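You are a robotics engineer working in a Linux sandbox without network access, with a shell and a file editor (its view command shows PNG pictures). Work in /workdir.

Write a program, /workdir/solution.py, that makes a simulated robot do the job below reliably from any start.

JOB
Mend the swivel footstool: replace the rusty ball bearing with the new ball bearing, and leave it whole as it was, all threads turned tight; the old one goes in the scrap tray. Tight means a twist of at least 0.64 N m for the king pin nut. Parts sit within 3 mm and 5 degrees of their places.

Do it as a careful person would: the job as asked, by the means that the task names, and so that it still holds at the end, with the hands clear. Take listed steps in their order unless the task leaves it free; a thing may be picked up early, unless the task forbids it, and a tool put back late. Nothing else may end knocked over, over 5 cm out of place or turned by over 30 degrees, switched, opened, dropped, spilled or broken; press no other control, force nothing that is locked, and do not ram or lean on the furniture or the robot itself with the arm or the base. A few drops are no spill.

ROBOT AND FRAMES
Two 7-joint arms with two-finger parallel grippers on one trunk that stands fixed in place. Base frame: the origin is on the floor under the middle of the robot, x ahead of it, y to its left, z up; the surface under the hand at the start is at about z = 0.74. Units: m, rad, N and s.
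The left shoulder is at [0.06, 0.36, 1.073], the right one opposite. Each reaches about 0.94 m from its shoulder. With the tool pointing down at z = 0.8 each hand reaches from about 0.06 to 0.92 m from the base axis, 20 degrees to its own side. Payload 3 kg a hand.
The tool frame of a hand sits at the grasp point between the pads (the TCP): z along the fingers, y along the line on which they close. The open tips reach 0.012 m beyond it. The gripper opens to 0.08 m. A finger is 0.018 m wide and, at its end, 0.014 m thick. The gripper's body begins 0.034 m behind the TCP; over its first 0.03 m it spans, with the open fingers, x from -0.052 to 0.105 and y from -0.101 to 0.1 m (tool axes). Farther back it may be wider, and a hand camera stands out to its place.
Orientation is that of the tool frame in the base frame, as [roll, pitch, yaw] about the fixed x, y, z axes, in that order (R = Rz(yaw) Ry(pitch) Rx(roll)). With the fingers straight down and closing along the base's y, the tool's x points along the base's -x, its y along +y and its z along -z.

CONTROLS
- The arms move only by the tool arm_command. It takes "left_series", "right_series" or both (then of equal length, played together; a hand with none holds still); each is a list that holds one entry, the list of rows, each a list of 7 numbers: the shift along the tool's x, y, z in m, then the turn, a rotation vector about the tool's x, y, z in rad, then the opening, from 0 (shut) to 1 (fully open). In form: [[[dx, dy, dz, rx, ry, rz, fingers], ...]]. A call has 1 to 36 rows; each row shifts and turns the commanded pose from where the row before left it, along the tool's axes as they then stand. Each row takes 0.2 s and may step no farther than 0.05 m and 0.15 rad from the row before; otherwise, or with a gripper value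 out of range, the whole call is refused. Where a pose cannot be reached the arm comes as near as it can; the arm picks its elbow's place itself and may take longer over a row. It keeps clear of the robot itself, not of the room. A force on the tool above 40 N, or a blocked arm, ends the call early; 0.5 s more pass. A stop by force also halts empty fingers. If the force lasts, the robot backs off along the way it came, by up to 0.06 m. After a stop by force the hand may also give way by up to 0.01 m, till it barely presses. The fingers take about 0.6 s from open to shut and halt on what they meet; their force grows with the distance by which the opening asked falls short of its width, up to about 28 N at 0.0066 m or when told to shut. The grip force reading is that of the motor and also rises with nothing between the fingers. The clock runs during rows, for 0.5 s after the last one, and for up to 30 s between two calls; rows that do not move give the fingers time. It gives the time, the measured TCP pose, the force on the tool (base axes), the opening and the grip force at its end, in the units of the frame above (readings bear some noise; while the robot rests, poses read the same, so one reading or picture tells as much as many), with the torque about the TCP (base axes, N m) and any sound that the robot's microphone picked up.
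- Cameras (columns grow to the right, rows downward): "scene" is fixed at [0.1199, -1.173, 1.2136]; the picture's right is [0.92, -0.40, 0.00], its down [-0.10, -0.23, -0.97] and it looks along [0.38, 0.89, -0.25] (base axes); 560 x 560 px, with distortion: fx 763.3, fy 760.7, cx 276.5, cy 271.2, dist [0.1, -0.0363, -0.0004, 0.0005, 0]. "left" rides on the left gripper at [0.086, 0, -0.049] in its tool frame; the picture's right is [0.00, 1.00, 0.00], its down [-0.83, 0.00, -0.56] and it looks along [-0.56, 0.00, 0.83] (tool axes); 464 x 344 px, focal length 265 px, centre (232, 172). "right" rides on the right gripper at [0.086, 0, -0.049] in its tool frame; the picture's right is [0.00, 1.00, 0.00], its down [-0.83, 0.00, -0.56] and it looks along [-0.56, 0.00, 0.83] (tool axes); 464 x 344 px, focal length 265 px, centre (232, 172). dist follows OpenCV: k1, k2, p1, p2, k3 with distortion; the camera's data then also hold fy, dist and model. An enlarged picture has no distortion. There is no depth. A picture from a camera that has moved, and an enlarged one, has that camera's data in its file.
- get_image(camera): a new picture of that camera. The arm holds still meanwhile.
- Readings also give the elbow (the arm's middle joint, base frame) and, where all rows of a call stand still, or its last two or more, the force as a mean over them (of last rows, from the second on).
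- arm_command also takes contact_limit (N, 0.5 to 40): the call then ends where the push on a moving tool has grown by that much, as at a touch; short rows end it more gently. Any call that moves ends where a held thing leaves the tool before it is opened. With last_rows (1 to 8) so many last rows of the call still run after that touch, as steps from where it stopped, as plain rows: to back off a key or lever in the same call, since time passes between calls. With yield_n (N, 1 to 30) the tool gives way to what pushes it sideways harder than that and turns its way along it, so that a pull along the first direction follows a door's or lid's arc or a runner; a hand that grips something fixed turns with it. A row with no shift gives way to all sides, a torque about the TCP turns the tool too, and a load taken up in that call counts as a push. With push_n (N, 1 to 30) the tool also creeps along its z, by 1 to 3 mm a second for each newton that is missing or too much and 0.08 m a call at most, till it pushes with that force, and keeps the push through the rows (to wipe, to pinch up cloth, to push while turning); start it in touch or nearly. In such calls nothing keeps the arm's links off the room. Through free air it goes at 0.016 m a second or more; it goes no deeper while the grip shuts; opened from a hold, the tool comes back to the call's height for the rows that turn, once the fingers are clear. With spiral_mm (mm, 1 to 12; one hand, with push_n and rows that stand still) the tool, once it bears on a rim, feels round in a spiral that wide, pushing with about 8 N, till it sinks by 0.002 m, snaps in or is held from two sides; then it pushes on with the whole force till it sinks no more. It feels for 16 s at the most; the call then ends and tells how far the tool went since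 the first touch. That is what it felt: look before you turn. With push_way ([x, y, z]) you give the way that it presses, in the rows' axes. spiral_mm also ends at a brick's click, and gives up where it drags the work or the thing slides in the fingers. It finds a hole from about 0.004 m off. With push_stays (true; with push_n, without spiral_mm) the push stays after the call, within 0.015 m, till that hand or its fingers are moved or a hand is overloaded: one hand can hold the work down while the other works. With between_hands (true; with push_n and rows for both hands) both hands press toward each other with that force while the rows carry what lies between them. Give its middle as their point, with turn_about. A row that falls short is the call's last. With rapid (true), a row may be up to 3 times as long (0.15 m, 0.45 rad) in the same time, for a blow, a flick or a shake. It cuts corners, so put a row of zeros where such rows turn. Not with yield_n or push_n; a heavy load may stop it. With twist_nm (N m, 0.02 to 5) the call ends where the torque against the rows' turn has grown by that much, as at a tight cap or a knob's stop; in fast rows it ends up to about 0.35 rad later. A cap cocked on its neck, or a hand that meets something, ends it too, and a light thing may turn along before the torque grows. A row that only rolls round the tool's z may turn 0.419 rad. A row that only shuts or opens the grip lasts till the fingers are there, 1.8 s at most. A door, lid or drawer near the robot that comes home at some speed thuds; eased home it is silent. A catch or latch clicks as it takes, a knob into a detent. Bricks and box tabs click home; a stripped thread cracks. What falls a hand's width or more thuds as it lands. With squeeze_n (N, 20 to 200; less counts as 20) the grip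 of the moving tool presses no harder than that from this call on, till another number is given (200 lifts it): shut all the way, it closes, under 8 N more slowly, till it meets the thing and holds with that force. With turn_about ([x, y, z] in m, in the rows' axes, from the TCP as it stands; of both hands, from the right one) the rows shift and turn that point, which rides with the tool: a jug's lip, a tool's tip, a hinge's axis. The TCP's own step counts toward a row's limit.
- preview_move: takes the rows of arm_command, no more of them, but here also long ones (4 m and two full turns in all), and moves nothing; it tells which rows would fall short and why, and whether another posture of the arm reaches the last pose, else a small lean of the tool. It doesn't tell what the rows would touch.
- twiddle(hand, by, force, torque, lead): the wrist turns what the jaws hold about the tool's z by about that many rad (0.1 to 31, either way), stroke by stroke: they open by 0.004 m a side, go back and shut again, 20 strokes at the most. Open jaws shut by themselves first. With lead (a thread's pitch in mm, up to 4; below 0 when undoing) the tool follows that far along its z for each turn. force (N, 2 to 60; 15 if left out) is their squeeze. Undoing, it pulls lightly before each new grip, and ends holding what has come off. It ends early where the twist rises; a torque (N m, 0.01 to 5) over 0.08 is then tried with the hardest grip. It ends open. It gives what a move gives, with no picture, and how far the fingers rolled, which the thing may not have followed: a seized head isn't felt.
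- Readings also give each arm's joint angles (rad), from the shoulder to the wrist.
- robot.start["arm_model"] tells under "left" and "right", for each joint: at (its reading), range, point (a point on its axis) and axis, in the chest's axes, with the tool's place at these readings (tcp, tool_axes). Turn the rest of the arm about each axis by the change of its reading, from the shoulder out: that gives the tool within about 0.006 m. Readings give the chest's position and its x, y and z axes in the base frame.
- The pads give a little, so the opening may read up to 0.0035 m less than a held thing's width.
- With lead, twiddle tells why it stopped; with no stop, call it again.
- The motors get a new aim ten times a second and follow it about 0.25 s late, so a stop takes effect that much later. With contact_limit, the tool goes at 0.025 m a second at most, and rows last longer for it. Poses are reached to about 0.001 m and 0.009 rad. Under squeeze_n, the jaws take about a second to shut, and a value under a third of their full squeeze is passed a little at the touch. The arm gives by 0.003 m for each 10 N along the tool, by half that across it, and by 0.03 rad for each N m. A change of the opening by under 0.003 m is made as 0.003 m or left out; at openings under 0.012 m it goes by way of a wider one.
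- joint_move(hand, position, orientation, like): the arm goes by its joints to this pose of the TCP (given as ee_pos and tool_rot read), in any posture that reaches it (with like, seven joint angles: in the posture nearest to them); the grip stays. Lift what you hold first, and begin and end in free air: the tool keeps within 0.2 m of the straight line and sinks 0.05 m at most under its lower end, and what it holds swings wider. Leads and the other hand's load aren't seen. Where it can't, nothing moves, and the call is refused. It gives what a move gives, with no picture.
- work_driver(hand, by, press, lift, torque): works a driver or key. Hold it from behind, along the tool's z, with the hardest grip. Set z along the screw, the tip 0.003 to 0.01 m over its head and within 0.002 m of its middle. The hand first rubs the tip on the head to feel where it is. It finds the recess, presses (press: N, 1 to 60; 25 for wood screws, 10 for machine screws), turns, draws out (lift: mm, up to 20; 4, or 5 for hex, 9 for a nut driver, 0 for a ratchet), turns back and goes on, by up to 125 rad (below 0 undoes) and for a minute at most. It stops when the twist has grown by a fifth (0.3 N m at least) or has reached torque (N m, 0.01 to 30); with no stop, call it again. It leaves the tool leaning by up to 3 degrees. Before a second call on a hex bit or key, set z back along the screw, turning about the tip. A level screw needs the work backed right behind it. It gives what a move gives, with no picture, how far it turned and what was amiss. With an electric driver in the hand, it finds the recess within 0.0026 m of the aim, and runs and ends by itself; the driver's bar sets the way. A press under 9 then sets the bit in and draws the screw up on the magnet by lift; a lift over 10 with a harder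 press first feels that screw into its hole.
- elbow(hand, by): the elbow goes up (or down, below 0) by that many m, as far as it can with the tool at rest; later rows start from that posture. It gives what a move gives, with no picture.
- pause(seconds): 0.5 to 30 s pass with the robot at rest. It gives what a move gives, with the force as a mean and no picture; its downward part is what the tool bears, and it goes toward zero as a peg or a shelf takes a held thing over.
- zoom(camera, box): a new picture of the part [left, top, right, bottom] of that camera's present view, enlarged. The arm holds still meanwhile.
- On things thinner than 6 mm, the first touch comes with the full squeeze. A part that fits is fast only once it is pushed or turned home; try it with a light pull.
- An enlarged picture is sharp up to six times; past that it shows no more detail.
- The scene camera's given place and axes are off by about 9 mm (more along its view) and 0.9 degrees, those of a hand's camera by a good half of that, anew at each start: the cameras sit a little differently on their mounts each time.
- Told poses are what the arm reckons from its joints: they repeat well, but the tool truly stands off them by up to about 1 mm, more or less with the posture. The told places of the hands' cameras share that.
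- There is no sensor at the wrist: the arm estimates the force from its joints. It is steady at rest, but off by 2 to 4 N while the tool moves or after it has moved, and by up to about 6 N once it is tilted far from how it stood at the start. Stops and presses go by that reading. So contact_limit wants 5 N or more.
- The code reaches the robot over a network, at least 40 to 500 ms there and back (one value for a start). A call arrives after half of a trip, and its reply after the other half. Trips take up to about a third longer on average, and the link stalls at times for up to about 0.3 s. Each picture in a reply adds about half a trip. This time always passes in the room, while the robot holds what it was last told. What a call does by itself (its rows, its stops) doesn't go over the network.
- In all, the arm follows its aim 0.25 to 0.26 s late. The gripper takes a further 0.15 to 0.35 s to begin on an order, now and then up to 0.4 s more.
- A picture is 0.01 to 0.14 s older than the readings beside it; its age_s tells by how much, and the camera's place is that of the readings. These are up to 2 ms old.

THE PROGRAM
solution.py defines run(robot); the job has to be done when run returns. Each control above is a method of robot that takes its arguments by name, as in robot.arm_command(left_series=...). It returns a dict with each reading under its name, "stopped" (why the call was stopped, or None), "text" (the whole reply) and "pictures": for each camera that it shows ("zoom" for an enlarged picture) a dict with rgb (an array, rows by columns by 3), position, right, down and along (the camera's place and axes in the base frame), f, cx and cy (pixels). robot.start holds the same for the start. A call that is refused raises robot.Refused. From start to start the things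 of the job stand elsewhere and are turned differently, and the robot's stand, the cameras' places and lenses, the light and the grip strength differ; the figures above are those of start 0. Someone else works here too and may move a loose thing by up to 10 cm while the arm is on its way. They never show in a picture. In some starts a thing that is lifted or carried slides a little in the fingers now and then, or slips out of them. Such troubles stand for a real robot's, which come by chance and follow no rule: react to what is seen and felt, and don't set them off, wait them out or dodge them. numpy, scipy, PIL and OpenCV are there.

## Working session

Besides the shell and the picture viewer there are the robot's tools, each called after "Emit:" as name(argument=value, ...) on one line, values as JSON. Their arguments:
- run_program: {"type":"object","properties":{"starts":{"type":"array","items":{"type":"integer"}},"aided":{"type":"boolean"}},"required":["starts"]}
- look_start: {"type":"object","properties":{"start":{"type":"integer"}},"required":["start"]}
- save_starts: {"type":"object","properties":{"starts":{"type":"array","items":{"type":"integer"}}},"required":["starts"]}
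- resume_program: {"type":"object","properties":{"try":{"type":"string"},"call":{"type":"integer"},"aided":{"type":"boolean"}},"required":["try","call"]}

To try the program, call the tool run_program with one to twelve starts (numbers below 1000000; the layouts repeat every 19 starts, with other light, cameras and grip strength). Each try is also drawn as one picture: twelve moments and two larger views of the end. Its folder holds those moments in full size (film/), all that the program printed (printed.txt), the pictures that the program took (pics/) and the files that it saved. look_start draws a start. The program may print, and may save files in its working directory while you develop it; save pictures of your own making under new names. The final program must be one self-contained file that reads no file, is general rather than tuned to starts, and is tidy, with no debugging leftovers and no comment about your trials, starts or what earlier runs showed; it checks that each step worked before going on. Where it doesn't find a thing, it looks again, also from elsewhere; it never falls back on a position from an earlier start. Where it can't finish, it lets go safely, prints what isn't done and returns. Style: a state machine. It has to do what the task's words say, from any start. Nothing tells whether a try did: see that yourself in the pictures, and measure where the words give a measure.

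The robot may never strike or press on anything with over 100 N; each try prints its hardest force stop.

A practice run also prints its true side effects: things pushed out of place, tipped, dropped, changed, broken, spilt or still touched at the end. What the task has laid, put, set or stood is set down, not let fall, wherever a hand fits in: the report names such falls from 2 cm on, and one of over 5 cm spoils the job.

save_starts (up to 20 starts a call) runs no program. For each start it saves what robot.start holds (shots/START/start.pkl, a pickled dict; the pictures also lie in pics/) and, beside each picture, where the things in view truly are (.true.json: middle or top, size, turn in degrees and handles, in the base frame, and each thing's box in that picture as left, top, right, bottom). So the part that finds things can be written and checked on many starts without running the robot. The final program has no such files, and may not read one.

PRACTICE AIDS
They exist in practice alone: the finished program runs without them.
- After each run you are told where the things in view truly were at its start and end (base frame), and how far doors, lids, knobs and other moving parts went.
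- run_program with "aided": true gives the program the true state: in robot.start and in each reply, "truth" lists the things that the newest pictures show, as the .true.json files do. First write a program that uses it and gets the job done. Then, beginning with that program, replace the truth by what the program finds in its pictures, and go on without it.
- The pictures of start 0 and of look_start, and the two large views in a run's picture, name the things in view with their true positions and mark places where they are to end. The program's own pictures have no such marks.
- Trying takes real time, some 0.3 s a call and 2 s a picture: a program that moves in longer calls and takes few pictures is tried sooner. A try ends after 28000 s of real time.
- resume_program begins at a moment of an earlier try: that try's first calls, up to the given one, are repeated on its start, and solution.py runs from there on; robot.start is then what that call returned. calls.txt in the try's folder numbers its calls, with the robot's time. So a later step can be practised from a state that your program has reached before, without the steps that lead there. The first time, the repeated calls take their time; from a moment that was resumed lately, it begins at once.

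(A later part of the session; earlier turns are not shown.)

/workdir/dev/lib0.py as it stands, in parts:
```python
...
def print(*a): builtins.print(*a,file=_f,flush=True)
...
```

```bash
cd /workdir; grep -n -B25 -A30 push_stays runs/015_start3/solution.py | cut -c1-200; for r in 012 013 014 015 016 017; do echo == $r; cat runs/${r}_start3/printed.txt runs/${r}_start3/log.txt 2>/dev/null| grep . | cut -c1-220 | tail -32; done
```

```text
59-def pix(p,X):
60-    d=np.asarray(X,float)-p['position']; z=d@p['along']
61-    return np.array([p['cx']+p['f']*(d@p['right'])/z,p['cy']+p['f']*(d@p['down'])/z]),z
62-def zoom_at(robot,A,X,half):
63-    cam={'position':A.p+A.R.apply([0.086,0,-0.049]),'right':A.R.apply([0,1,0]),'down':A.R.apply([-0.826,0,-0.5635]),'along':A.R.apply([-0.5635,0,0.826]),'f':264.6,'cx':232,'cy':172}
64-    (u,v),z=pix(cam,X); w=max(half/z*264.6,39); h=w*344/464
65-    u=min(max(u,w),464-w); v=min(max(v,h),344-h)
66-    return robot.zoom(camera=A.h,box=[int(u-w),int(v-h),int(u+w),int(v+h)])
67-def run(robot):
68-    L=Arm(robot,'left'); H=Arm(robot,'right')
69-    N=np.array([0.6058,0.2825,0.8835]); th=math.radians(262.5); J=np.array([0.0653,-0.0037,0.0071]); a=math.radians(16.85)
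70-    u=np.array([math.cos(th),math.sin(th),0]); v=np.array([-u[1],u[0],0])
71-    R=down(th-a-math.pi)
72-    def at(back,z): return np.array([*(N-back*u)[:2],z])-R.apply(J)
73-    def rel():
74-        j=L.p+L.R.apply(J)-N; return np.round(np.array([j@u,j@v,j[2]])*1000,2)
75-    def z():
76-        r=robot.zoom(camera='left',box=[112,0,352,178]); print(tr(r,'nut','base','cross','spanner'))
77-    z()
78-    L.go([0.56,-0.02,0.95]); L.go(at(0.022,0.94),R); z()
79-    f=math.radians(172); P=np.array([0.606+0.115*math.cos(f),0.281+0.115*math.sin(f),0.785]); d=P-[0.06,-0.36,0]; az=math.atan2(d[1],d[0])
80-    RH=down(az,-0.5); back=np.array([math.cos(az),math.sin(az),0])
81-    H.go(P-0.12*back+[0,0,0.12],RH,op=0.06); H.show('R'); print(H.last['right_joint angles'])
82-    H.go(P+[0,0,0.015]); H.show('R')
83-    H.go(P-[0,0,0.015],contact_limit=6); H.show('R touch')
84:    r=H.still(10,push_n=25,push_stays=True,push_way=list(H.R.inv().apply([0,0,-1]))); H.show('push'); print(tail(r))
85-    z()
86-    L.go(at(0.022,0.8825),R,contact_limit=5); L.still(); L.show(); print(rel()); z()
87-    for i in range(4):
88-        e=rel()
89-        if abs(e[1])<0.2: break
90-        L.go(L.cp-v*e[1]/1000); print(rel())
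91-    L.go(L.cp+0.02*u,contact_limit=8,step=0.004); L.show('in'); print(rel())
92-    z()
93-    L.still(3); F0=L.F.copy();T0=L.T.copy()
94-    piv=L.R.inv().apply(N-L.p); piv[2]=0
95-    for i in range(20):
96-        r=L.cmd([[0,0,0,0,0,-0.04,0]],turn_about=list(piv))
97-        tq=(L.T-T0+np.cross(L.p-N,L.F-F0))[2]
98-        L.show('tq %.2f'%tq+str(r['right_contact_force']))
99-        if i%5==4: z()
100-        if abs(tq)>3: break
101-    robot.get_image(camera='scene')
== 012
corr t 146.6 p [0.5414 0.2226 0.8904] yaw -144.07 e [-0.9 -0.7  0.8] [ 5. -0.  5.] F [ 0.  -0.2 -0.7] T [-0.06 -0.04  0.09] w 0.0184 g 28.9 
[-23.06  -0.44   0.01]
corr t 147.7 p [0.5414 0.2234 0.8901] yaw -144.07 e [-0.6 -0.2  0.5] [ 5. -0.  5.] F [-0.9 -1.5 -0.3] T [ 0.09 -0.13  0.07] w 0.0184 g 29.5 
[-22.42   0.05  -0.29]
in t 149.9 p [0.5444 0.2279 0.8904] yaw -144.19 e [0. 0. 0.] [0. 0. 0.] F [ 0.  -0.3 -1.7] T [-0.07 -0.17 -0.05] w 0.018 g 28.7 stopped in row 4 (left hand): the force on the tool changed by as much as was asked; the c
[-17.04   0.28   0.14]
tq -0.14 t 153.1 p [0.5463 0.2261 0.8903] yaw -142.53 e [ 0.2  0.  -0.1] [-1.  5. -1.] F [-1.2  0.8 -1.2] T [-0.24 -0.17 -0.04] w 0.018 g 29.3 
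tq -0.08 t 154.2 p [0.5476 0.2241 0.8897] yaw -140.81 e [-0.2 -0.2 -0.7] [-0.  4. -1.] F [-1.2  0.9 -1.6] T [-0.23 -0.15  0.02] w 0.018 g 29.3 
tq -0.01 t 155.2 p [0.5493 0.2222 0.8899] yaw -138.97 e [-0.3 -0.4 -0.5] [1. 3. 1.] F [-1.4  0.4 -2. ] T [-0.15 -0.15  0.08] w 0.018 g 29.2 
tq -0.08 t 156.3 p [0.5514 0.2206 0.8901] yaw -137.31 e [ 0.  -0.3 -0.3] [-1.  2.  0.] F [-2.1  0.5 -2.1] T [-0.17 -0.19  0.06] w 0.018 g 29.0 
tq -0.05 t 157.4 p [0.5534 0.2191 0.8904] yaw -135.60 e [ 0.1 -0.2  0. ] [ 0. 11.  0.] F [-0.9  0.7 -1.5] T [-0.23 -0.13  0.02] w 0.018 g 29.2 
[('ol base', [0.607, 0.282, 0.812], -8.0, 0), ('t cross', [0.607, 0.282, 0.871], -8.0, 0), ('pin nut', [0.607, 0.282, 0.88], -8.0, 0)]
tq -0.10 t 159.2 p [0.5552 0.2172 0.8902] yaw -133.88 e [ 0.  -0.5 -0.2] [-1.  7.  0.] F [-0.4 -0.5 -1.6] T [-0.17 -0.16 -0.12] w 0.018 g 29.3 
tq -0.09 t 160.3 p [0.5575 0.2158 0.8902] yaw -132.27 e [ 0.4 -0.4 -0.2] [-1.  5. -2.] F [-0.5 -0.6 -1.3] T [-0.1  -0.21 -0.11] w 0.0184 g 28.7 
tq -0.09 t 161.5 p [0.5593 0.2138 0.8901] yaw -130.32 e [ 0.1 -1.  -0.3] [1. 5. 2.] F [ 0.  -0.7 -1.4] T [-0.23 -0.12 -0.14] w 0.0184 g 28.7 
tq -0.09 t 162.6 p [0.5614 0.2129 0.8896] yaw -128.78 e [ 0.2 -0.5 -0.7] [ 1.  4. -1.] F [-0.1 -1.3 -0.3] T [-0.18 -0.15 -0.16] w 0.0184 g 29.4 
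tq -0.08 t 163.7 p [0.5638 0.2114 0.8903] yaw -126.89 e [ 0.5 -0.7 -0. ] [-1.  5.  2.] F [-1.5 -1.  -0.8] T [-0.25 -0.09 -0.04] w 0.0184 g 28.7 
[('ol base', [0.607, 0.282, 0.812], -8.0, 0), ('t cross', [0.607, 0.282, 0.871], -8.0, 0), ('pin nut', [0.607, 0.282, 0.88], -8.0, 0)]
tq -0.06 t 165.4 p [0.5658 0.2098 0.8898] yaw -125.28 e [ 0.4 -1.  -0.5] [-0.  3.  0.] F [-1.7 -1.8 -1.8] T [-0.23 -0.14 -0.03] w 0.0184 g 28.9 
tq -0.09 t 166.4 p [0.5679 0.2086 0.8904] yaw -123.51 e [ 0.3 -1.   0.1] [-1.  3.  1.] F [-1.4 -2.  -1.6] T [-0.24 -0.11 -0.08] w 0.0184 g 29.2 
tq -0.13 t 167.5 p [0.5703 0.2082 0.8899] yaw -121.73 e [ 0.5 -0.3 -0.4] [ 1. -0.  2.] F [-1.   0.7 -1. ] T [-0.25 -0.27 -0.05] w 0.0184 g 29.1 
tq -0.05 t 168.6 p [0.5719 0.2072 0.8899] yaw -120.30 e [-0.2 -0.2 -0.4] [ 1.  4. -3.] F [ 0.5  1.  -0.2] T [-0.24 -0.17 -0.08] w 0.0184 g 28.9 
tq -0.11 t 169.8 p [0.5745 0.2063 0.8902] yaw -118.18 e [ 0.2 -0.2 -0.1] [-7.  3.  4.] F [-1.5  0.1 -1.8] T [-0.15 -0.21 -0.02] w 0.0184 g 29.3 
[('ol base', [0.607, 0.282, 0.812], -8.0, 0), ('t cross', [0.607, 0.282, 0.871], -8.0, 0), ('pin nut', [0.607, 0.282, 0.88], -8.0, 0)]
tq -0.08 t 171.5 p [0.577  0.2058 0.8902] yaw -116.52 e [ 0.4  0.3 -0.1] [-3.  2.  3.] F [-0.2  1.3 -0.2] T [-0.25 -0.21 -0.05] w 0.0184 g 28.9 
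tq -0.07 t 172.6 p [0.5793 0.2043 0.8904] yaw -114.68 e [ 0.4 -0.4  0.1] [-2.  2.  5.] F [-1.5  0.1 -1.1] T [-0.09 -0.23  0.03] w 0.0184 g 29.1 
tq -0.03 t 173.7 p [0.5815 0.2039 0.8906] yaw -113.19 e [0.2 0.  0.3] [-2.  2.  1.] F [-1.6 -0.5 -1.4] T [-0.04 -0.26  0.06] w 0.0184 g 29.1 
tq -0.08 t 174.7 p [0.5839 0.2032 0.8896] yaw -111.30 e [ 0.2  0.  -0.7] [-1.  2.  4.] F [-1.7  0.9 -1.6] T [-0.28 -0.29  0.05] w 0.0184 g 28.6 
tq -0.08 t 175.8 p [0.586  0.2025 0.8898] yaw -109.70 e [-0.1 -0.  -0.5] [0. 4. 2.] F [-1.8  0.  -1.6] T [-0.19 -0.26  0.04] w 0.0184 g 29.6 
[('ol base', [0.607, 0.282, 0.812], -8.0, 0), ('t cross', [0.607, 0.282, 0.871], -8.0, 0), ('pin nut', [0.607, 0.282, 0.88], -8.0, 0)]
tq -0.08 t 177.4 p [0.5882 0.2018 0.8895] yaw -108.09 e [-0.3 -0.2 -0.8] [-1.  2.  0.] F [-2.4 -0.1 -0.3] T [-0.19 -0.26  0.09] w 0.018 g 29.4 
tq -0.04 t 178.5 p [0.5909 0.2016 0.8893] yaw -106.20 e [ 0.   0.1 -1. ] [2. 3. 3.] F [-2.   1.5 -1.8] T [-0.29 -0.28  0.12] w 0.018 g 29.0 
== 013
 t 144.9 p [0.5783 0.1996 0.8896] yaw -114.22 e [-1.1 -0.1  0. ] [5. 4. 2.] F [-0.3 -0.6  0.8] T [ 0.07 -0.1   0.11] w 0.0184 g 29.1 
[-22.15   1.23  -0.78]
corr t 146.1 p [0.5794 0.1985 0.8903] yaw -114.22 e [-1.2 -1.   0.7] [5. 4. 2.] F [-1.  -0.6 -0.5] T [-0.02 -0.15  0.06] w 0.0184 g 28.9 
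[-23.09  -0.01  -0.08]
in t 148.8 p [0.582  0.2184 0.8898] yaw -113.99 e [-1.2 -0.9  0.2] [4. 2. 6.] F [ 2.4 -2.7 -0.4] T [-0.07 -0.13 -0.06] w 0.018 g 29.0 
[-2.97  0.25 -0.59]
tq -0.10 t 152.0 p [0.5838 0.2178 0.8898] yaw -112.39 e [-1.3 -0.8  0.2] [3. 3. 4.] F [ 0.3 -1.6 -1. ] T [-0.1  -0.18 -0.03] w 0.018 g 29.2 
tq -0.58 t 153.1 p [0.5855 0.2173 0.8899] yaw -111.02 e [-1.6 -0.7  0.3] [ 2.  6. -2.] F [-4.8 -0.3 -1.2] T [-0.34 -0.25 -0.15] w 0.0184 g 29.1 
tq -0.89 t 154.2 p [0.5859 0.2175 0.8895] yaw -109.41 e [-3.2  0.1 -0.1] [ 6.  5. -4.] F [-7.  -0.3  1.4] T [-0.11 -0.13 -0.32] w 0.0184 g 29.0 
tq -1.01 t 155.3 p [0.588  0.2167 0.8894] yaw -107.69 e [-3.  -0.2 -0.2] [ 5.  8. -4.] F [-7.3  1.6 -0.7] T [-0.13 -0.2  -0.38] w 0.0187 g 29.4 
tq -1.02 t 156.4 p [0.5902 0.216  0.8894] yaw -106.09 e [-2.8 -0.4 -0.2] [ 5.  7. -6.] F [-6.9  1.4 -1.7] T [-0.28 -0.24 -0.43] w 0.0187 g 28.9 
[('ol base', [0.609, 0.28, 0.812], -6.0, 0), ('t cross', [0.608, 0.281, 0.871], -6.0, 0), ('pin nut', [0.609, 0.28, 0.88], -5.0, 0)]
tq -1.00 t 158.1 p [0.5925 0.2153 0.8891] yaw -104.48 e [-2.6 -0.7 -0.5] [ 6.  4. -8.] F [-8.1 -1.2 -1.3] T [-0.09 -0.28 -0.36] w 0.0191 g 28.6 
tq -0.99 t 159.2 p [0.5944 0.2151 0.8892] yaw -102.99 e [-2.7 -0.6 -0.4] [  7.   7. -12.] F [-6.1 -1.5 -0.9] T [-0.11 -0.17 -0.49] w 0.0191 g 29.4 
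tq -1.00 t 160.3 p [0.5964 0.215  0.8893] yaw -101.33 e [-2.7 -0.4 -0.3] [  4.   8. -13.] F [-5.2  0.5 -3.2] T [-0.15 -0.39 -0.55] w 0.0194 g 29.2 
tq -0.93 t 161.4 p [0.599  0.2149 0.8897] yaw -99.67 e [-2.1 -0.3  0.1] [  4.   7. -14.] F [-5.2 -1.1 -1.5] T [-0.17 -0.22 -0.49] w 0.0198 g 29.2 
tq -1.10 t 162.6 p [0.6009 0.2148 0.8897] yaw -98.01 e [-2.3 -0.3  0.1] [  5.   6. -15.] F [-5.3 -0.1 -1.7] T [-0.19 -0.18 -0.66] w 0.0202 g 29.1 
[('ol base', [0.614, 0.28, 0.812], -2.0, 0), ('t cross', [0.614, 0.281, 0.871], -3.0, 0), ('pin nut', [0.614, 0.28, 0.88], -1.0, 0)]
tq -1.03 t 164.4 p [0.6031 0.2145 0.8894] yaw -96.18 e [-2.1 -0.5 -0.2] [  4.   6. -13.] F [-3.7 -0.5 -1.3] T [-0.11 -0.01 -0.7 ] w 0.0202 g 28.7 
tq -1.07 t 165.4 p [0.6045 0.2144 0.8897] yaw -94.63 e [-2.8 -0.5  0.1] [  6.   8. -16.] F [-5.5 -0.9 -1.3] T [-0.14 -0.11 -0.62] w 0.0209 g 28.9 
tq -1.06 t 166.5 p [0.6066 0.214  0.8894] yaw -92.62 e [-2.7 -0.9 -0.2] [  7.   3. -11.] F [-6.5 -2.2 -0.6] T [-0.14 -0.09 -0.54] w 0.0212 g 29.0 
tq -1.07 t 167.6 p [0.6092 0.2141 0.8893] yaw -91.08 e [-2.2 -0.9 -0.3] [  6.   4. -14.] F [-5.7 -1.  -1.8] T [-0.26 -0.23 -0.61] w 0.0212 g 29.0 
tq -1.04 t 168.7 p [0.6115 0.2144 0.8898] yaw -89.47 e [-1.9 -0.8  0.2] [  5.   7. -16.] F [-4.4 -0.2 -1.6] T [-0.29 -0.23 -0.68] w 0.0216 g 28.9 
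[('ol base', [0.62, 0.281, 0.812], 2.0, 0), ('t cross', [0.62, 0.281, 0.871], 0.0, 0), ('pin nut', [0.62, 0.281, 0.88], 3.0, 0)]
tq -1.14 t 170.6 p [0.6132 0.2144 0.8893] yaw -87.92 e [-2.3 -1.  -0.3] [  7.   8. -19.] F [-5.7 -2.4 -1.6] T [-0.21 -0.23 -0.68] w 0.022 g 29.1 
tq -0.98 t 171.7 p [0.6156 0.2148 0.8896] yaw -86.20 e [-1.9 -0.9  0. ] [  4.   7. -19.] F [-3.9 -1.6 -1.3] T [-0.35 -0.18 -0.66] w 0.0223 g 29.3 
tq -1.15 t 172.8 p [0.6175 0.215  0.8895] yaw -84.60 e [-2.  -1.  -0.1] [  6.   7. -21.] F [-6.2 -2.6 -0.5] T [-0.14 -0.29 -0.66] w 0.0227 g 29.1 
tq -0.99 t 173.8 p [0.6204 0.2154 0.8896] yaw -82.37 e [-1.2 -1.   0. ] [  4.   2. -12.] F [-3.2 -2.  -1.7] T [-0.22 -0.27 -0.72] w 0.023 g 29.3 
tq -1.08 t 174.9 p [0.6217 0.2159 0.89  ] yaw -81.11 e [-1.9 -1.   0.4] [ -0.   2. -20.] F [-4.  -2.7 -1.1] T [-0.2  -0.2  -0.75] w 0.023 g 28.7 
[('ol base', [0.625, 0.282, 0.812], 6.0, 0), ('t cross', [0.625, 0.283, 0.871], 3.0, 0), ('pin nut', [0.626, 0.282, 0.88], 7.0, 0)]
tq -1.00 t 176.6 p [0.6244 0.2164 0.8898] yaw -79.10 e [-1.1 -1.   0.2] [ -1.   4. -15.] F [-4.1 -2.8 -2.1] T [-0.18 -0.2  -0.66] w 0.0238 g 28.6 
tq -1.21 t 177.7 p [0.6259 0.2167 0.8902] yaw -77.73 e [-1.6 -1.2  0.6] [ -1.   4. -21.] F [-5.2 -3.4 -0.6] T [-0.1  -0.24 -0.79] w 0.0238 g 29.1 
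== 014
R press t 150.0 p [0.4929 0.2966 0.7822] yaw 56.77 e [0. 0. 0.] [0. 0. 0.] F [ 1.5 -1.   0.3] T [0.16 0.09 0.16] w 0.0101 g 0.0 stopped in row 1 (right hand): the force on the tool passed its limit at 40 N (the reading
R press t 151.1 p [0.4925 0.2969 0.7822] yaw 56.77 e [-0.4  0.3  2. ] [ 2. -1.  0.] F [ 0.3 -2.2  3.8] T [0.28 0.15 0.13] w 0.0 g 0.1 
R press t 152.2 p [0.4926 0.2971 0.7822] yaw 56.77 e [-0.3  0.5  4. ] [ 2. -1.  0.] F [-0.7 -3.5  7.1] T [0.26 0.17 0.15] w 0.0 g 0.1 
 t 156.7 p [0.6308 0.3646 0.8912] yaw 66.10 e [-1.4 -0.7  1.6] [10. -0.  8.] F [-0.3 -0.3 -0.4] T [-0.01 -0.08  0.16] w 0.018 g 28.7 
[-21.05  -0.83  -0.  ]
[-21.36   0.04  -0.4 ]
in t 159.9 p [0.6295 0.3452 0.8908] yaw 65.98 e [-0.9 -0.2  1.2] [10. -0.  6.] F [ 0.2  1.9 -0.9] T [-0.22 -0.1   0.03] w 0.018 g 29.3 
[-1.67  0.29 -0.4 ]
tq -0.06[0.2, -3.0, 6.5] t 163.1 p [0.6275 0.3459 0.8906] yaw 68.33 e [-0.4 -0.4  1. ] [10. -0.  7.] F [ 0.4  0.2 -1. ] T [-0.08 -0.14  0.04] w 0.018 g 29.3 
tq -0.06[-0.4, -3.1, 6.9] t 164.2 p [0.6248 0.3467 0.8912] yaw 70.62 e [-0.5 -0.4  1.6] [10.  0.  7.] F [ 0.8 -0.4  0.9] T [ 0.1  -0.16  0.07] w 0.018 g 28.8 
tq -0.07[-0.3, -2.9, 6.7] t 165.3 p [0.6219 0.3473 0.8913] yaw 72.80 e [-0.8 -0.5  1.7] [12.  0.  5.] F [ 0.8 -0.5 -1.6] T [ 0.05 -0.05  0.06] w 0.018 g 28.7 
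tq -0.14[-0.2, -2.9, 6.8] t 166.4 p [0.6194 0.3481 0.8911] yaw 75.09 e [-0.7 -0.3  1.5] [11.  3.  5.] F [ 1.5 -0.3 -1.2] T [0.02 0.02 0.03] w 0.018 g 28.9 
tq -0.11[-0.2, -3.3, 6.7] t 167.4 p [0.6172 0.3488 0.8915] yaw 77.50 e [-0.3 -0.1  1.9] [11.  3.  7.] F [ 1.4  0.4 -0.6] T [-0.06 -0.03  0.04] w 0.018 g 28.9 
[('ol base', [0.607, 0.282, 0.812], -8.0, 0), ('t cross', [0.608, 0.282, 0.871], 3.0, 0), ('pin nut', [0.607, 0.282, 0.88], -8.0, 0)]
tq -0.08[0.3, -2.9, 6.5] t 169.2 p [0.6139 0.3486 0.8915] yaw 79.91 e [-0.9 -0.7  1.9] [10.  2.  9.] F [ 1.1 -0.2 -0.9] T [-0.04 -0.03  0.05] w 0.018 g 28.9 
tq -0.15[-0.1, -3.0, 6.5] t 170.2 p [0.6119 0.3491 0.8914] yaw 81.91 e [-0.2 -0.5  1.8] [11.  2.  4.] F [ 1.7  0.2 -0.5] T [0.02 0.04 0.02] w 0.018 g 29.1 
tq -0.10[-0.4, -3.3, 6.9] t 171.4 p [0.609  0.3496 0.8917] yaw 84.32 e [-0.5 -0.2  2.1] [12.  2.  6.] F [0.8 0.1 0.1] T [0.   0.05 0.  ] w 0.018 g 29.0 
tq -0.08[-0.2, -3.0, 6.7] t 172.4 p [0.6063 0.3492 0.892 ] yaw 86.72 e [-0.5 -0.7  2.4] [12.  3.  8.] F [ 0.7  0.4 -1. ] T [0.01 0.01 0.01] w 0.018 g 29.0 
tq -0.08[-0.3, -3.1, 6.9] t 173.5 p [0.6044 0.3489 0.8918] yaw 88.67 e [ 0.3 -1.   2.2] [12.  3.  2.] F [ 0.6  0.  -1.7] T [0.1  0.07 0.  ] w 0.018 g 28.5 
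[('ol base', [0.607, 0.282, 0.812], -8.0, 0), ('t cross', [0.607, 0.282, 0.871], 7.0, 0), ('pin nut', [0.607, 0.282, 0.88], -8.0, 0)]
tq -0.06[-0.3, -3.0, 6.6] t 175.2 p [0.6012 0.3489 0.8917] yaw 91.08 e [-0.2 -0.8  2.1] [12.  3.  4.] F [ 0.7  0.5 -0.6] T [0.04 0.09 0.02] w 0.018 g 29.0 
tq -0.10[-0.4, -3.1, 6.9] t 176.3 p [0.5981 0.3484 0.8917] yaw 93.36 e [-0.6 -1.1  2.1] [14. -5.  4.] F [ 1.3  0.  -1. ] T [0.1  0.05 0.02] w 0.018 g 28.6 
tq -0.11[-0.3, -3.2, 6.6] t 177.4 p [0.5955 0.3481 0.8915] yaw 95.61 e [-0.5 -1.   1.9] [9. 4. 3.] F [ 1.2 -0.5  0.5] T [ 0.09  0.03 -0.01] w 0.018 g 29.1 
tq -0.04[-0.2, -3.1, 6.7] t 178.5 p [0.5934 0.348  0.8917] yaw 98.01 e [ 0.  -0.7  2.1] [8. 5. 5.] F [ 1.   0.1 -0.7] T [0.06 0.1  0.05] w 0.018 g 28.7 
tq -0.01[-0.1, -2.9, 6.6] t 179.6 p [0.5901 0.3475 0.8916] yaw 100.30 e [-0.7 -0.6  2. ] [10. -4.  5.] F [ 0.8  0.5 -0.8] T [0.02 0.07 0.07] w 0.018 g 29.1 
[('ol base', [0.607, 0.282, 0.812], -8.0, 0), ('t cross', [0.607, 0.282, 0.871], 7.0, 0), ('pin nut', [0.607, 0.282, 0.88], -8.0, 0)]
tq 0.00[-0.2, -3.0, 6.7] t 181.3 p [0.5876 0.3474 0.8914] yaw 102.70 e [-0.6 -0.   1.8] [11. -3.  7.] F [ 1.3  0.  -1.4] T [0.03 0.13 0.1 ] w 0.018 g 28.9 
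tq 0.03[0.0, -3.0, 6.6] t 182.4 p [0.5854 0.3463 0.8913] yaw 104.88 e [-0.2 -0.3  1.7] [ 9. -3.  5.] F [ 0.3 -0.6 -0.2] T [0.04 0.05 0.05] w 0.018 g 29.1 
tq -0.06[-0.3, -2.7, 6.7] t 183.5 p [0.5822 0.3445 0.8907] yaw 107.12 e [-0.8 -1.3  1.1] [10. -3.  4.] F [ 1.1  0.8 -1.8] T [-0.13  0.1   0.03] w 0.018 g 29.1 
tq -0.01[0.0, -2.7, 6.6] t 184.6 p [0.5795 0.344  0.8903] yaw 109.41 e [-1.  -0.8  0.7] [10. -2.  4.] F [ 0.7 -0.1 -2. ] T [-0.05  0.11  0.03] w 0.018 g 29.5 
tq -0.01[0.0, -2.7, 6.5] t 185.6 p [0.5776 0.343  0.8906] yaw 111.82 e [-0.5 -0.7  1. ] [ 9. -3.  6.] F [ 0.1  1.3 -1.2] T [-0.19  0.01  0.03] w 0.018 g 29.4 
[('ol base', [0.607, 0.282, 0.812], -8.0, 0), ('t cross', [0.607, 0.282, 0.871], 7.0, 0), ('pin nut', [0.607, 0.282, 0.88], -8.0, 0)]
== 015
[('ol base', [0.607, 0.281, 0.812], -8.0, 0), ('t cross', [0.607, 0.281, 0.871], -8.0, 0), ('pin nut', [0.607, 0.281, 0.88], -8.0, 0), ('spanner', [0.643, 0.389, 0.882], -113.0, 1)]
[-22.04  -0.29  -0.24]
[-22.04  -0.29  -0.24]
[-22.38   0.78  -0.84]
[-21.86  -0.16   0.66]
in t 162.5 p [0.6316 0.3621 0.8917] yaw 66.50 e [0. 0. 0.] [0. 0. 0.] F [ 1.2  1.1 -1.1] T [-0.03 -0.05  0.07] w 0.018 g 29.1 stopped in row 4 (left hand): the force on the tool changed by as much as was asked; the c
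[-18.57   0.74   0.5 ]
[('ol base', [0.607, 0.281, 0.812], -8.0, 0), ('t cross', [0.607, 0.281, 0.871], -8.0, 0), ('pin nut', [0.607, 0.281, 0.88], -8.0, 0), ('spanner', [0.643, 0.385, 0.883], -112.0, 1)]
tq 0.02[-0.3, -2.4, 0.5] t 165.6 p [0.6288 0.3627 0.8913] yaw 68.28 e [ 0.4 -0.4 -0.4] [ 0.  0. -9.] F [ 1.4  0.5 -1.8] T [ 0.04 -0.03  0.13] w 0.018 g 28.5 
tq -0.08[-0.1, -2.1, 0.8] t 166.7 p [0.6253 0.3633 0.8907] yaw 70.68 e [ 0.2 -0.6 -1. ] [-0.  1. -7.] F [ 2.4 -0.3 -0.7] T [0.19 0.11 0.13] w 0.018 g 28.8 
tq 0.02[-0.4, -2.4, 0.6] t 167.8 p [0.622  0.3642 0.8916] yaw 72.69 e [ 0.2 -0.4 -0.1] [ -2.   2. -12.] F [ 0.8  0.2 -1.5] T [0.03 0.06 0.08] w 0.018 g 28.8 
tq 0.04[-0.3, -2.4, 0.6] t 168.9 p [0.6191 0.3651 0.8913] yaw 74.92 e [ 0.6 -0.  -0.4] [ -3.   4. -13.] F [ 0.4 -0.4 -1.5] T [0.03 0.01 0.08] w 0.018 g 29.0 
tq -0.09[-0.3, -2.4, 0.6] t 170.0 p [0.6154 0.3654 0.8914] yaw 77.27 e [ 0.2 -0.2 -0.3] [ -6.   5. -12.] F [ 1.8 -0.5 -1.8] T [0.07 0.14 0.06] w 0.018 g 28.5 
[('ol base', [0.607, 0.281, 0.812], -8.0, 0), ('t cross', [0.607, 0.281, 0.871], -8.0, 0), ('pin nut', [0.607, 0.281, 0.88], -8.0, 0), ('spanner', [0.622, 0.391, 0.882], -102.0, 1)]
tq -0.02[-0.2, -1.8, 0.8] t 171.7 p [0.6112 0.3659 0.8911] yaw 79.62 e [-0.7  0.  -0.6] [ -5.  -2. -11.] F [ 1.   0.7 -1.5] T [-0.15  0.02  0.05] w 0.018 g 29.5 
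tq -0.00[-0.3, -2.4, 0.8] t 172.8 p [0.6081 0.3658 0.8908] yaw 82.02 e [-0.4 -0.2 -0.9] [-5. -2. -9.] F [ 0.5  0.1 -1.2] T [-0.02 -0.05  0.03] w 0.018 g 29.1 
tq 0.02[-0.1, -2.1, 0.5] t 173.8 p [0.6048 0.3655 0.8906] yaw 84.32 e [-0.4 -0.5 -1.1] [-7. -2. -9.] F [ 0.7  0.  -0.8] T [-0.03  0.01  0.07] w 0.018 g 29.1 
tq 0.04[0.6, -2.0, 0.9] t 174.9 p [0.601  0.366  0.8908] yaw 86.72 e [-0.8  0.1 -0.9] [-7.  1. -7.] F [ 0.8  0.4 -0.6] T [-0.1   0.07  0.09] w 0.018 g 28.5 
tq 0.10[0.0, -2.5, 0.6] t 176.0 p [0.5983 0.3659 0.8907] yaw 89.01 e [-0.2  0.2 -1. ] [-3. -0. -7.] F [-0.1 -0.2 -1.9] T [-0.02 -0.09  0.07] w 0.018 g 28.9 
[('ol base', [0.607, 0.281, 0.812], -8.0, 0), ('t cross', [0.607, 0.281, 0.871], -8.0, 0), ('pin nut', [0.607, 0.281, 0.88], -8.0, 0), ('spanner', [0.6, 0.392, 0.882], -90.0, 0)]
tq -0.06[0.1, -2.4, 0.5] t 177.7 p [0.5951 0.3652 0.8908] yaw 90.96 e [-0.  -0.1 -0.9] [ -5.  -0. -13.] F [ 0.9  0.2 -1.7] T [-0.02  0.04  0.  ] w 0.018 g 29.1 
tq -0.06[0.2, -2.4, 0.6] t 178.8 p [0.5917 0.3644 0.8906] yaw 93.31 e [-0.1 -0.4 -1.1] [ -5.   1. -12.] F [ 1.1  0.3 -1.6] T [0.04 0.03 0.02] w 0.018 g 28.5 
tq 0.04[0.1, -2.4, 0.5] t 179.8 p [0.5882 0.364  0.8909] yaw 95.78 e [-0.3 -0.2 -0.8] [-6.  2. -9.] F [ 0.1  0.4 -0.9] T [ 0.01 -0.03  0.03] w 0.018 g 28.6 
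tq 0.12[0.1, -2.3, 0.7] t 180.9 p [0.5847 0.3639 0.8903] yaw 97.78 e [-0.5  0.5 -1.4] [ -7.   2. -14.] F [ 0.3 -0.7 -1.7] T [0.08 0.   0.11] w 0.018 g 29.0 
tq 0.05[0.0, -2.4, 0.6] t 182.1 p [0.5819 0.3624 0.8902] yaw 100.13 e [-0.1 -0.1 -1.5] [ -8.   2. -13.] F [ 0.1  0.6 -0.8] T [-0.14 -0.03  0.05] w 0.018 g 28.8 
[('ol base', [0.607, 0.281, 0.812], -8.0, 0), ('t cross', [0.607, 0.281, 0.871], -8.0, 0), ('pin nut', [0.607, 0.281, 0.88], -8.0, 0), ('spanner', [0.579, 0.388, 0.881], -79.0, 1)]
tq -0.08[0.7, -1.9, 0.1] t 183.8 p [0.5791 0.3615 0.8912] yaw 102.48 e [ 0.3  0.  -0.5] [ -1.   2. -12.] F [ 1.   0.8 -1.6] T [-0.15  0.03  0.  ] w 0.018 g 28.9 
tq 0.03[0.6, -2.0, 0.2] t 184.8 p [0.5755 0.3602 0.8912] yaw 104.89 e [-0.2 -0.1 -0.5] [ -3.   4. -10.] F [-0.2  0.6 -2.2] T [-0.12 -0.06  0.01] w 0.018 g 29.4 
tq -0.08[0.6, -1.9, 0.1] t 185.9 p [0.5723 0.359  0.8915] yaw 107.29 e [-0.3 -0.  -0.2] [-3.  4. -8.] F [ 0.8  0.8 -1.3] T [-0.14  0.04 -0.02] w 0.018 g 28.8 
tq -0.13[0.5, -1.9, 0.1] t 187.0 p [0.5693 0.3575 0.891 ] yaw 109.70 e [-0.2 -0.1 -0.6] [-6.  4. -6.] F [ 0.8  1.9 -1.5] T [-0.24  0.08 -0.02] w 0.018 g 28.9 
tq -0.13[0.5, -2.0, 0.1] t 188.1 p [0.5668 0.3561 0.8911] yaw 111.53 e [ 0.3 -0.  -0.5] [ -6.   6. -14.] F [ 0.6  1.1 -1.3] T [-0.11  0.05 -0.07] w 0.018 g 29.1 
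[('ol base', [0.607, 0.281, 0.812], -8.0, 0), ('t cross', [0.607, 0.281, 0.871], -8.0, 0), ('pin nut', [0.607, 0.281, 0.88], -8.0, 0), ('spanner', [0.558, 0.381, 0.882], -67.0, 1)]
== 016
[-21.15  -0.03   0.2 ]
[('ol base', [0.606, 0.281, 0.812], -8.0, 0), ('t cross', [0.606, 0.281, 0.871], -8.0, 0), ('pin nut', [0.606, 0.281, 0.88], -8.0, 0), ('spanner', [0.643, 0.388, 0.883], -113.0, 1)]
zig t 164.1 p [0.6316 0.3568 0.8911] yaw 66.33 e [-0.4  0.5  1.5] [ 9. -2. 12.] F [ 1.2  1.1 -1.1] T [-0.13 -0.13  0.16] w 0.018 g 29.1 
[-13.35   1.25  -0.09]
[('ol base', [0.606, 0.281, 0.812], -8.0, 0), ('t cross', [0.606, 0.281, 0.871], -8.0, 0), ('pin nut', [0.606, 0.281, 0.88], -8.0, 0), ('spanner', [0.643, 0.38, 0.882], -113.0, 1)]
in t 166.1 p [0.6299 0.344  0.8905] yaw 66.21 e [-0.6 -0.5  0.9] [10. -0. 10.] F [ 0.7  1.2 -2.6] T [-0.17 -0.1   0.19] w 0.0184 g 28.9 
[-0.47  1.1  -0.7 ]
[('ol base', [0.606, 0.281, 0.812], -8.0, 0), ('t cross', [0.606, 0.281, 0.871], -8.0, 0), ('pin nut', [0.606, 0.281, 0.88], -8.0, 0), ('spanner', [0.641, 0.368, 0.882], -113.0, 1)]
tq -0.14[-2.0, -6.7, 23.1] t 169.2 p [0.6276 0.3457 0.8904] yaw 68.45 e [-0.4  0.2  0.8] [ 9. -2.  9.] F [ 3.2 -0.4 -1.1] T [-0.06 -0.03  0.23] w 0.018 g 28.8 
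tq -0.78[-2.3, -6.7, 23.3] t 170.4 p [0.6265 0.3462 0.8905] yaw 70.10 e [ 1.  -0.1  0.9] [10. -7. -2.] F [ 7.  -0.6 -2.2] T [ 0.02 -0.18 -0.16] w 0.0184 g 28.8 
tq -1.16[-2.4, -6.6, 23.7] t 171.5 p [0.6254 0.3478 0.8909] yaw 72.00 e [2.5 0.8 1.3] [14. -4. -9.] F [11.4  0.8 -3.6] T [ 0.09 -0.22 -0.27] w 0.0184 g 28.7 
tq -1.40[-2.5, -6.3, 23.4] t 172.5 p [0.6231 0.3494 0.8909] yaw 74.63 e [2.7 1.7 1.3] [12. -9. -3.] F [14.1  2.7 -4.1] T [ 0.22 -0.19 -0.35] w 0.0187 g 29.1 
tq -1.38[-2.7, -6.3, 23.4] t 173.6 p [0.621  0.3501 0.8912] yaw 76.58 e [3.2 1.9 1.6] [14. -9. -9.] F [12.9  2.9 -3.9] T [ 0.17 -0.26 -0.4 ] w 0.0187 g 28.8 
[('ol base', [0.607, 0.284, 0.812], -6.0, 0), ('t cross', [0.606, 0.284, 0.871], -6.0, 0), ('pin nut', [0.606, 0.284, 0.88], -2.0, 0), ('spanner', [0.629, 0.375, 0.883], -105.0, 1)]
tq -1.40[-2.8, -6.6, 23.3] t 175.2 p [0.6179 0.3508 0.8914] yaw 79.10 e [2.8 2.2 1.8] [13. -9. -5.] F [12.5  4.5 -4.7] T [ 0.21 -0.26 -0.45] w 0.0187 g 29.0 
tq -1.38[-3.0, -7.0, 23.8] t 176.5 p [0.6152 0.351  0.8915] yaw 81.50 e [2.7 2.  1.9] [16. -7. -3.] F [13.   5.6 -4.5] T [ 0.21 -0.11 -0.4 ] w 0.0187 g 29.5 
tq -1.23[-2.8, -6.7, 23.5] t 177.6 p [0.6124 0.3516 0.8915] yaw 83.68 e [2.5 2.4 1.9] [13. -8. -5.] F [12.6  5.4 -4.3] T [ 0.14 -0.16 -0.25] w 0.0187 g 28.7 
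tq -0.99[-2.9, -6.8, 23.7] t 178.6 p [0.6089 0.3517 0.8917] yaw 86.32 e [1.7 2.4 2.1] [14. -6.  1.] F [10.2  4.9 -2.7] T [ 0.21 -0.12 -0.16] w 0.0184 g 28.9 
tq -0.80[-2.6, -6.2, 23.6] t 179.7 p [0.606  0.3518 0.8911] yaw 88.73 e [1.5 2.5 1.5] [ 7. -4.  3.] F [ 8.5  6.  -1.6] T [ 0.11 -0.11 -0.08] w 0.0184 g 28.6 
[('ol base', [0.606, 0.284, 0.812], -6.0, 0), ('t cross', [0.606, 0.284, 0.871], -6.0, 0), ('pin nut', [0.606, 0.284, 0.88], 10.0, 0), ('spanner', [0.609, 0.378, 0.883], -92.0, 1)]
tq -0.62[-2.6, -6.3, 23.2] t 181.3 p [0.6032 0.3517 0.8916] yaw 90.90 e [1.3 2.5 2. ] [14. -6.  1.] F [ 6.   6.  -1.6] T [ 0.13 -0.01 -0.06] w 0.0184 g 29.5 
tq -0.52[-2.4, -6.2, 23.1] t 182.4 p [0.5995 0.3514 0.8915] yaw 93.48 e [0.3 2.4 1.9] [12. -1.  6.] F [ 5.1  4.5 -1.9] T [ 0.19 -0.05 -0.02] w 0.0184 g 29.2 
tq -0.41[-2.8, -6.7, 23.4] t 183.6 p [0.5967 0.3512 0.8914] yaw 95.71 e [0.1 2.5 1.8] [14. -3.  5.] F [ 4.4  5.8 -2.5] T [0.   0.03 0.07] w 0.0184 g 28.8 
tq -0.24[-2.3, -6.5, 23.2] t 184.7 p [0.5932 0.3506 0.891 ] yaw 98.30 e [-0.8  2.4  1.4] [13.  0. 10.] F [ 2.7  6.5 -2. ] T [0.08 0.05 0.14] w 0.0184 g 29.2 
tq -0.17[-2.1, -6.2, 23.3] t 185.9 p [0.5904 0.3491 0.8906] yaw 100.59 e [-1.   1.4  1. ] [10. -3. 10.] F [ 1.   4.8 -1.7] T [-0.01  0.07  0.09] w 0.018 g 29.2 
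[('ol base', [0.606, 0.284, 0.812], -6.0, 0), ('t cross', [0.606, 0.284, 0.871], -6.0, 0), ('pin nut', [0.606, 0.284, 0.88], 24.0, 0), ('spanner', [0.587, 0.375, 0.881], -78.0, 0)]
tq -0.06[-2.4, -6.0, 23.0] t 187.5 p [0.5882 0.3484 0.8904] yaw 102.76 e [-0.6  1.3  0.8] [ 8. -5.  8.] F [ 0.4  4.  -1.1] T [0.13 0.03 0.15] w 0.018 g 29.2 
tq -0.20[-2.5, -6.3, 23.3] t 188.6 p [0.5856 0.3474 0.8907] yaw 105.11 e [-0.6  1.   1.1] [11.  3.  9.] F [ 1.7  4.6 -2.5] T [0.08 0.15 0.11] w 0.0184 g 29.6 
tq -0.20[-2.6, -6.5, 23.6] t 189.7 p [0.5827 0.3466 0.8909] yaw 107.52 e [-1.   1.1  1.3] [16.  3. 11.] F [ 2.8  4.3 -3.6] T [0.11 0.16 0.19] w 0.0184 g 28.9 
tq -0.19[-2.3, -6.0, 23.2] t 190.8 p [0.5799 0.3455 0.8905] yaw 109.98 e [-1.3  0.9  0.9] [14.  3. 14.] F [ 2.   4.6 -2.6] T [0.06 0.04 0.16] w 0.0184 g 29.3 
tq -0.15[-2.2, -6.0, 23.1] t 191.8 p [0.5783 0.3448 0.8909] yaw 111.82 e [-0.5  1.2  1.3] [12.  3.  6.] F [ 0.9  3.9 -2.6] T [0.07 0.11 0.12] w 0.0184 g 28.9 
[('ol base', [0.606, 0.284, 0.812], -6.0, 0), ('t cross', [0.606, 0.284, 0.871], -6.0, 0), ('pin nut', [0.606, 0.284, 0.88], 36.0, 0), ('spanner', [0.569, 0.37, 0.881], -67.0, 0)]
== 017
R t 143.8 p [0.5965 0.2104 0.9057] yaw 46.63 e [ 0.2 -1.3  0.7] [-2.  2. -4.] F [ 1.  -1.9  0. ] T [0.22 0.01 0.1 ] w 0.0054 g 0.0 
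R touch t 146.3 p [0.5967 0.2101 0.8905] yaw 46.63 e [0. 0. 0.] [0. 0. 0.] F [ 0.9 -0.9  1.4] T [ 0.2  -0.02  0.01] w 0.0054 g 0.2 stopped in row 1 (right hand): the force on the tool changed by as much as was asked; the
R press t 147.5 p [0.5964 0.2097 0.8894] yaw 46.63 e [-0.3 -0.4  0.9] [0. 0. 0.] F [ 1.2 -2.2  3.7] T [0.23 0.07 0.06] w 0.0054 g 0.1 
R press t 148.6 p [0.5964 0.2097 0.8891] yaw 46.67 e [-0.3 -0.4  2.6] [ 2. -1.  1.] F [ 1.  -2.8  6. ] T [0.21 0.09 0.09] w 0.0054 g 0.1 
R press t 149.6 p [0.5964 0.2096 0.8889] yaw 46.67 e [-0.3 -0.5  4.4] [ 3. -2.  1.] F [ 0.4 -3.6  8.7] T [0.23 0.12 0.1 ] w 0.0054 g 0.1 
R press t 150.7 p [0.5965 0.2099 0.8887] yaw 46.73 e [-0.2 -0.2  6.2] [ 6. -2.  2.] F [-0.1 -4.4 11.6] T [0.23 0.14 0.11] w 0.0054 g 0.0 
R press t 151.8 p [0.5965 0.2098 0.8885] yaw 46.73 e [-0.2 -0.3  8. ] [ 7. -3.  2.] F [-0.6 -5.1 14.5] T [0.24 0.18 0.14] w 0.0054 g 0.1 
R press t 152.9 p [0.5966 0.2098 0.8883] yaw 46.80 e [-0.1 -0.3  9.8] [ 9. -3.  3.] F [-1.4 -5.8 17.5] T [0.24 0.2  0.14] w 0.0054 g 0.2 
 t 157.4 p [0.6307 0.3651 0.8919] yaw 66.10 e [-1.5 -0.2  2.3] [10. -0.  8.] F [-0.3 -0.5  0.2] T [ 0.05 -0.14  0.12] w 0.018 g 29.3 
[-21.53  -0.99   0.7 ]
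[('ol base', [0.606, 0.281, 0.812], -8.0, 0), ('t cross', [0.606, 0.281, 0.871], -7.0, 2), ('pin nut', [0.606, 0.281, 0.88], -8.0, 0), ('spanner', [0.642, 0.388, 0.878], -113.0, 8)]
zig t 161.8 p [0.6312 0.3628 0.8912] yaw 66.21 e [0. 0. 0.] [0. 0. 0.] F [ 0.2 -1.  -1.3] T [ 0.06 -0.14  0.06] w 0.018 g 29.1 stopped in row 15 (left hand): the force on the tool changed by as much as was asked; the 
[-19.31  -0.06  -0.2 ]
in t 163.7 p [0.6292 0.3456 0.8911] yaw 66.21 e [ 0.3  0.5 -0.1] [ 2. -1.  0.] F [ 0.3  1.1 -0.3] T [-0.18  0.07  0.05] w 0.018 g 29.3 
[-2.01  0.2  -0.43]
[('ol base', [0.606, 0.281, 0.812], -8.0, 0), ('t cross', [0.607, 0.282, 0.871], -7.0, 1), ('pin nut', [0.606, 0.281, 0.88], -8.0, 0), ('spanner', [0.641, 0.369, 0.877], -113.0, 8)]
tq -0.09[0.3, -2.2, 3.5] t 166.8 p [0.625  0.3469 0.8915] yaw 70.05 e [0.6 0.3 0.3] [ 0.  1. -3.] F [ 1.2  0.3 -0.2] T [0.02 0.06 0.02] w 0.018 g 29.3 
tq 0.00[-0.2, -2.7, 4.0] t 167.8 p [0.6207 0.3477 0.8917] yaw 74.12 e [ 0.9 -0.1  0.5] [ 2.  1. -2.] F [ 0.6  0.7 -0.8] T [-0.03  0.08  0.07] w 0.018 g 29.3 
tq -0.03[0.3, -2.1, 3.8] t 168.9 p [0.6158 0.3494 0.8914] yaw 78.30 e [0.7 0.7 0.2] [0. 3. 1.] F [ 1.1 -0.2 -0.3] T [0.02 0.03 0.08] w 0.018 g 29.4 
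[('ol base', [0.606, 0.281, 0.812], -8.0, 0), ('t cross', [0.606, 0.282, 0.871], -7.0, 0), ('pin nut', [0.606, 0.281, 0.88], -8.0, 0), ('spanner', [0.622, 0.374, 0.878], -101.0, 8)]
tq -0.04[0.3, -2.1, 4.2] t 170.6 p [0.6107 0.3495 0.8914] yaw 82.14 e [0.3 0.3 0.2] [ 2.  3. -2.] F [ 1.2 -0.4 -0.3] T [0.1  0.15 0.07] w 0.018 g 28.9 
tq -0.03[0.2, -2.2, 4.1] t 171.7 p [0.6059 0.3496 0.8917] yaw 86.27 e [0.2 0.2 0.5] [2. 4. 0.] F [1.  0.9 0.2] T [-0.13  0.05  0.06] w 0.018 g 29.0 
tq -0.02[0.9, -2.2, 3.6] t 172.8 p [0.6007 0.3493 0.8913] yaw 90.33 e [-0.3  0.1  0.1] [3. 0. 1.] F [ 0.5  0.7 -0.6] T [-0.05 -0.05  0.03] w 0.018 g 29.0 
[('ol base', [0.606, 0.281, 0.812], -8.0, 0), ('t cross', [0.606, 0.282, 0.871], -7.0, 0), ('pin nut', [0.606, 0.281, 0.88], -8.0, 0), ('spanner', [0.602, 0.375, 0.878], -89.0, 8)]
tq -0.04[-0.2, -2.3, 4.2] t 174.4 p [0.5975 0.3483 0.8911] yaw 94.11 e [ 1.2 -0.4 -0.1] [ 4. -1. -3.] F [ 1.2  0.4 -1.8] T [-0.08  0.09  0.05] w 0.018 g 29.4 
tq 0.00[1.1, -1.1, 3.1] t 175.5 p [0.5921 0.3478 0.8909] yaw 98.29 e [ 0.5 -0.2 -0.3] [ 2.  0. -0.] F [ 0.6  0.4 -0.8] T [-0.06  0.    0.05] w 0.018 g 29.1 
tq -0.01[1.0, -1.3, 3.3] t 176.6 p [0.5879 0.3475 0.8909] yaw 102.36 e [ 0.9  0.7 -0.3] [-0.  3.  1.] F [ 0.7  0.1 -1.1] T [-0.08  0.02  0.04] w 0.018 g 29.1 
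[('ol base', [0.606, 0.281, 0.812], -8.0, 0), ('t cross', [0.606, 0.282, 0.871], -7.0, 1), ('pin nut', [0.606, 0.281, 0.88], -8.0, 0), ('spanner', [0.584, 0.372, 0.877], -77.0, 8)]
out t 180.7 p [0.579  0.3705 0.8915] yaw 100.18 e [0.7 0.7 0.1] [0. 0. 3.] F [-0.1 -1.6 -1.1] T [ 0.13 -0.13 -0.01] w 0.018 g 29.5 
[('ol base', [0.606, 0.281, 0.812], -8.0, 0), ('t cross', [0.606, 0.282, 0.871], -7.0, 1), ('pin nut', [0.606, 0.281, 0.88], -8.0, 0), ('spanner', [0.576, 0.395, 0.877], -79.0, 8)]
down t 196.3 p [0.4503 0.1002 0.7533] yaw 45.01 e [0. 0. 0.] [0. 0. 0.] F [ 0.2 -0.6  1.2] T [-0.01 -0.06  0.18] w 0.018 g 28.6 stopped in row 1 (left hand): the force on the tool changed by as much as was asked; the c
[('ol base', [0.606, 0.281, 0.812], -8.0, 0), ('t cross', [0.606, 0.282, 0.871], -7.0, 0), ('pin nut', [0.606, 0.281, 0.88], -8.0, 0), ('spanner', [0.469, 0.117, 0.745], -134.0, 1)]
```

```bash
mkdir -p /tmp/w; cd /tmp/w; cat > lp.py <<'E'
import numpy as np
from scipy.optimize import linprog
def holds(M,C,h,P,feet,mu,W,rp=0.08,Fr=0.0,sign=1,pin=False):
    F=(M-C)/0.066; f=sign*F*np.array([-np.sin(h),np.cos(h)])+np.array([-Fr,0])
    pts=np.array([[0.135*np.cos(a),0.135*np.sin(a)] for a in feet+np.arange(4)*np.pi/2])
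    m=np.array([P*rp,0])+f*0.14
    act=np.ones(4,bool)
    for _ in range(2):
        A=np.vstack([np.ones(4),pts.T])*act
        N=np.linalg.lstsq(A,np.r_[W+P,m],rcond=None)[0]
        if N.min()>=-1e-9: break
        act[N.argmin()]=False
    if N.min()<-1e-6 or act.sum()<3: return False
    dirs=np.array([[np.cos(a),np.sin(a)] for a in np.arange(24)*np.pi/12])
    Aub=np.kron(np.eye(4),dirs); b=np.repeat(mu*np.maximum(N,0),24)
    Aeq=np.zeros((3,8)); Aeq[0,0::2]=1; Aeq[1,1::2]=1; Aeq[2,0::2]=-pts[:,1]; Aeq[2,1::2]=pts[:,0]
    return linprog(np.zeros(8),Aub,b,Aeq,-np.r_[f,sign*M],bounds=(None,None)).status==0
def cap(*a,**k):
    lo,hi=0.5,4
    for _ in range(9):
        m=(lo+hi)/2
        if holds(m,*a,**k): lo=m
        else: hi=m
    return lo
for mu,W in((0.5,20),(0.8,13)):
  print('mu',mu,'free',cap(0.4,0,0,0,mu,W),cap(0.75,0,0,0,mu,W))
  for P in(16,24,32):
    for Fr in (0,0.28*P):
      print('P',P,'Fr %.0f'%Fr,' '.join('%d:%.2f/%.2f'%(h,cap(0.4,np.radians(180+h),P,0,mu,W,Fr=Fr),cap(0.4,np.radians(180+h),P,np.pi/4,mu,W,Fr=Fr)) for h in(-60,-30,0,30,45,60,80)))
E
python3 lp.py
```

```text
mu 0.5 free 0.80078125 1.033203125
P 16 Fr 0 -60:1.16/1.17 -30:1.16/1.04 0:1.02/1.05 30:0.97/1.12 45:0.99/1.08 60:1.04/1.04 80:1.15/1.03
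P 16 Fr 4 -60:0.98/1.05 -30:1.04/0.97 0:1.09/0.99 30:1.07/1.13 45:1.09/1.24 60:1.15/1.24 80:1.31/1.22
P 24 Fr 0 -60:1.36/1.33 -30:1.32/1.17 0:1.13/1.18 30:1.07/1.26 45:1.09/1.23 60:1.13/1.17 80:1.26/1.16
P 24 Fr 7 -60:1.09/1.15 -30:1.16/1.07 0:1.23/1.08 30:1.21/1.26 45:1.24/1.42 60:1.31/1.47 80:1.49/1.46
P 32 Fr 0 -60:1.56/1.48 -30:1.47/1.30 0:1.24/1.31 30:1.17/1.41 45:1.18/1.39 60:1.22/1.31 80:1.37/1.29
P 32 Fr 9 -60:1.19/1.25 -30:1.27/1.17 0:1.36/1.18 30:1.36/1.38 45:1.40/1.60 60:1.48/1.70 80:1.68/1.68
mu 0.8 free 0.814453125 1.0537109375
P 16 Fr 0 -60:1.33/1.43 -30:1.33/1.18 0:1.17/1.12 30:1.05/1.18 45:1.02/1.27 60:1.03/1.20 80:1.09/1.11
P 16 Fr 4 -60:1.16/1.29 -30:1.19/1.16 0:1.28/1.11 30:1.18/1.20 45:1.18/1.30 60:1.20/1.44 80:1.28/1.35
P 24 Fr 0 -60:1.62/1.71 -30:1.60/1.38 0:1.35/1.29 30:1.17/1.36 45:1.14/1.47 60:1.15/1.27 80:1.22/1.17
P 24 Fr 7 -60:1.37/1.50 -30:1.40/1.34 0:1.50/1.28 30:1.40/1.39 45:1.40/1.53 60:1.41/1.74 80:1.51/1.62
P 32 Fr 0 -60:1.91/1.98 -30:1.85/1.57 0:1.52/1.46 30:1.30/1.55 45:1.26/1.55 60:1.27/1.34 80:1.36/1.22
P 32 Fr 9 -60:1.57/1.73 -30:1.61/1.53 0:1.73/1.46 30:1.62/1.59 45:1.60/1.74 60:1.61/2.02 80:1.74/1.83
```

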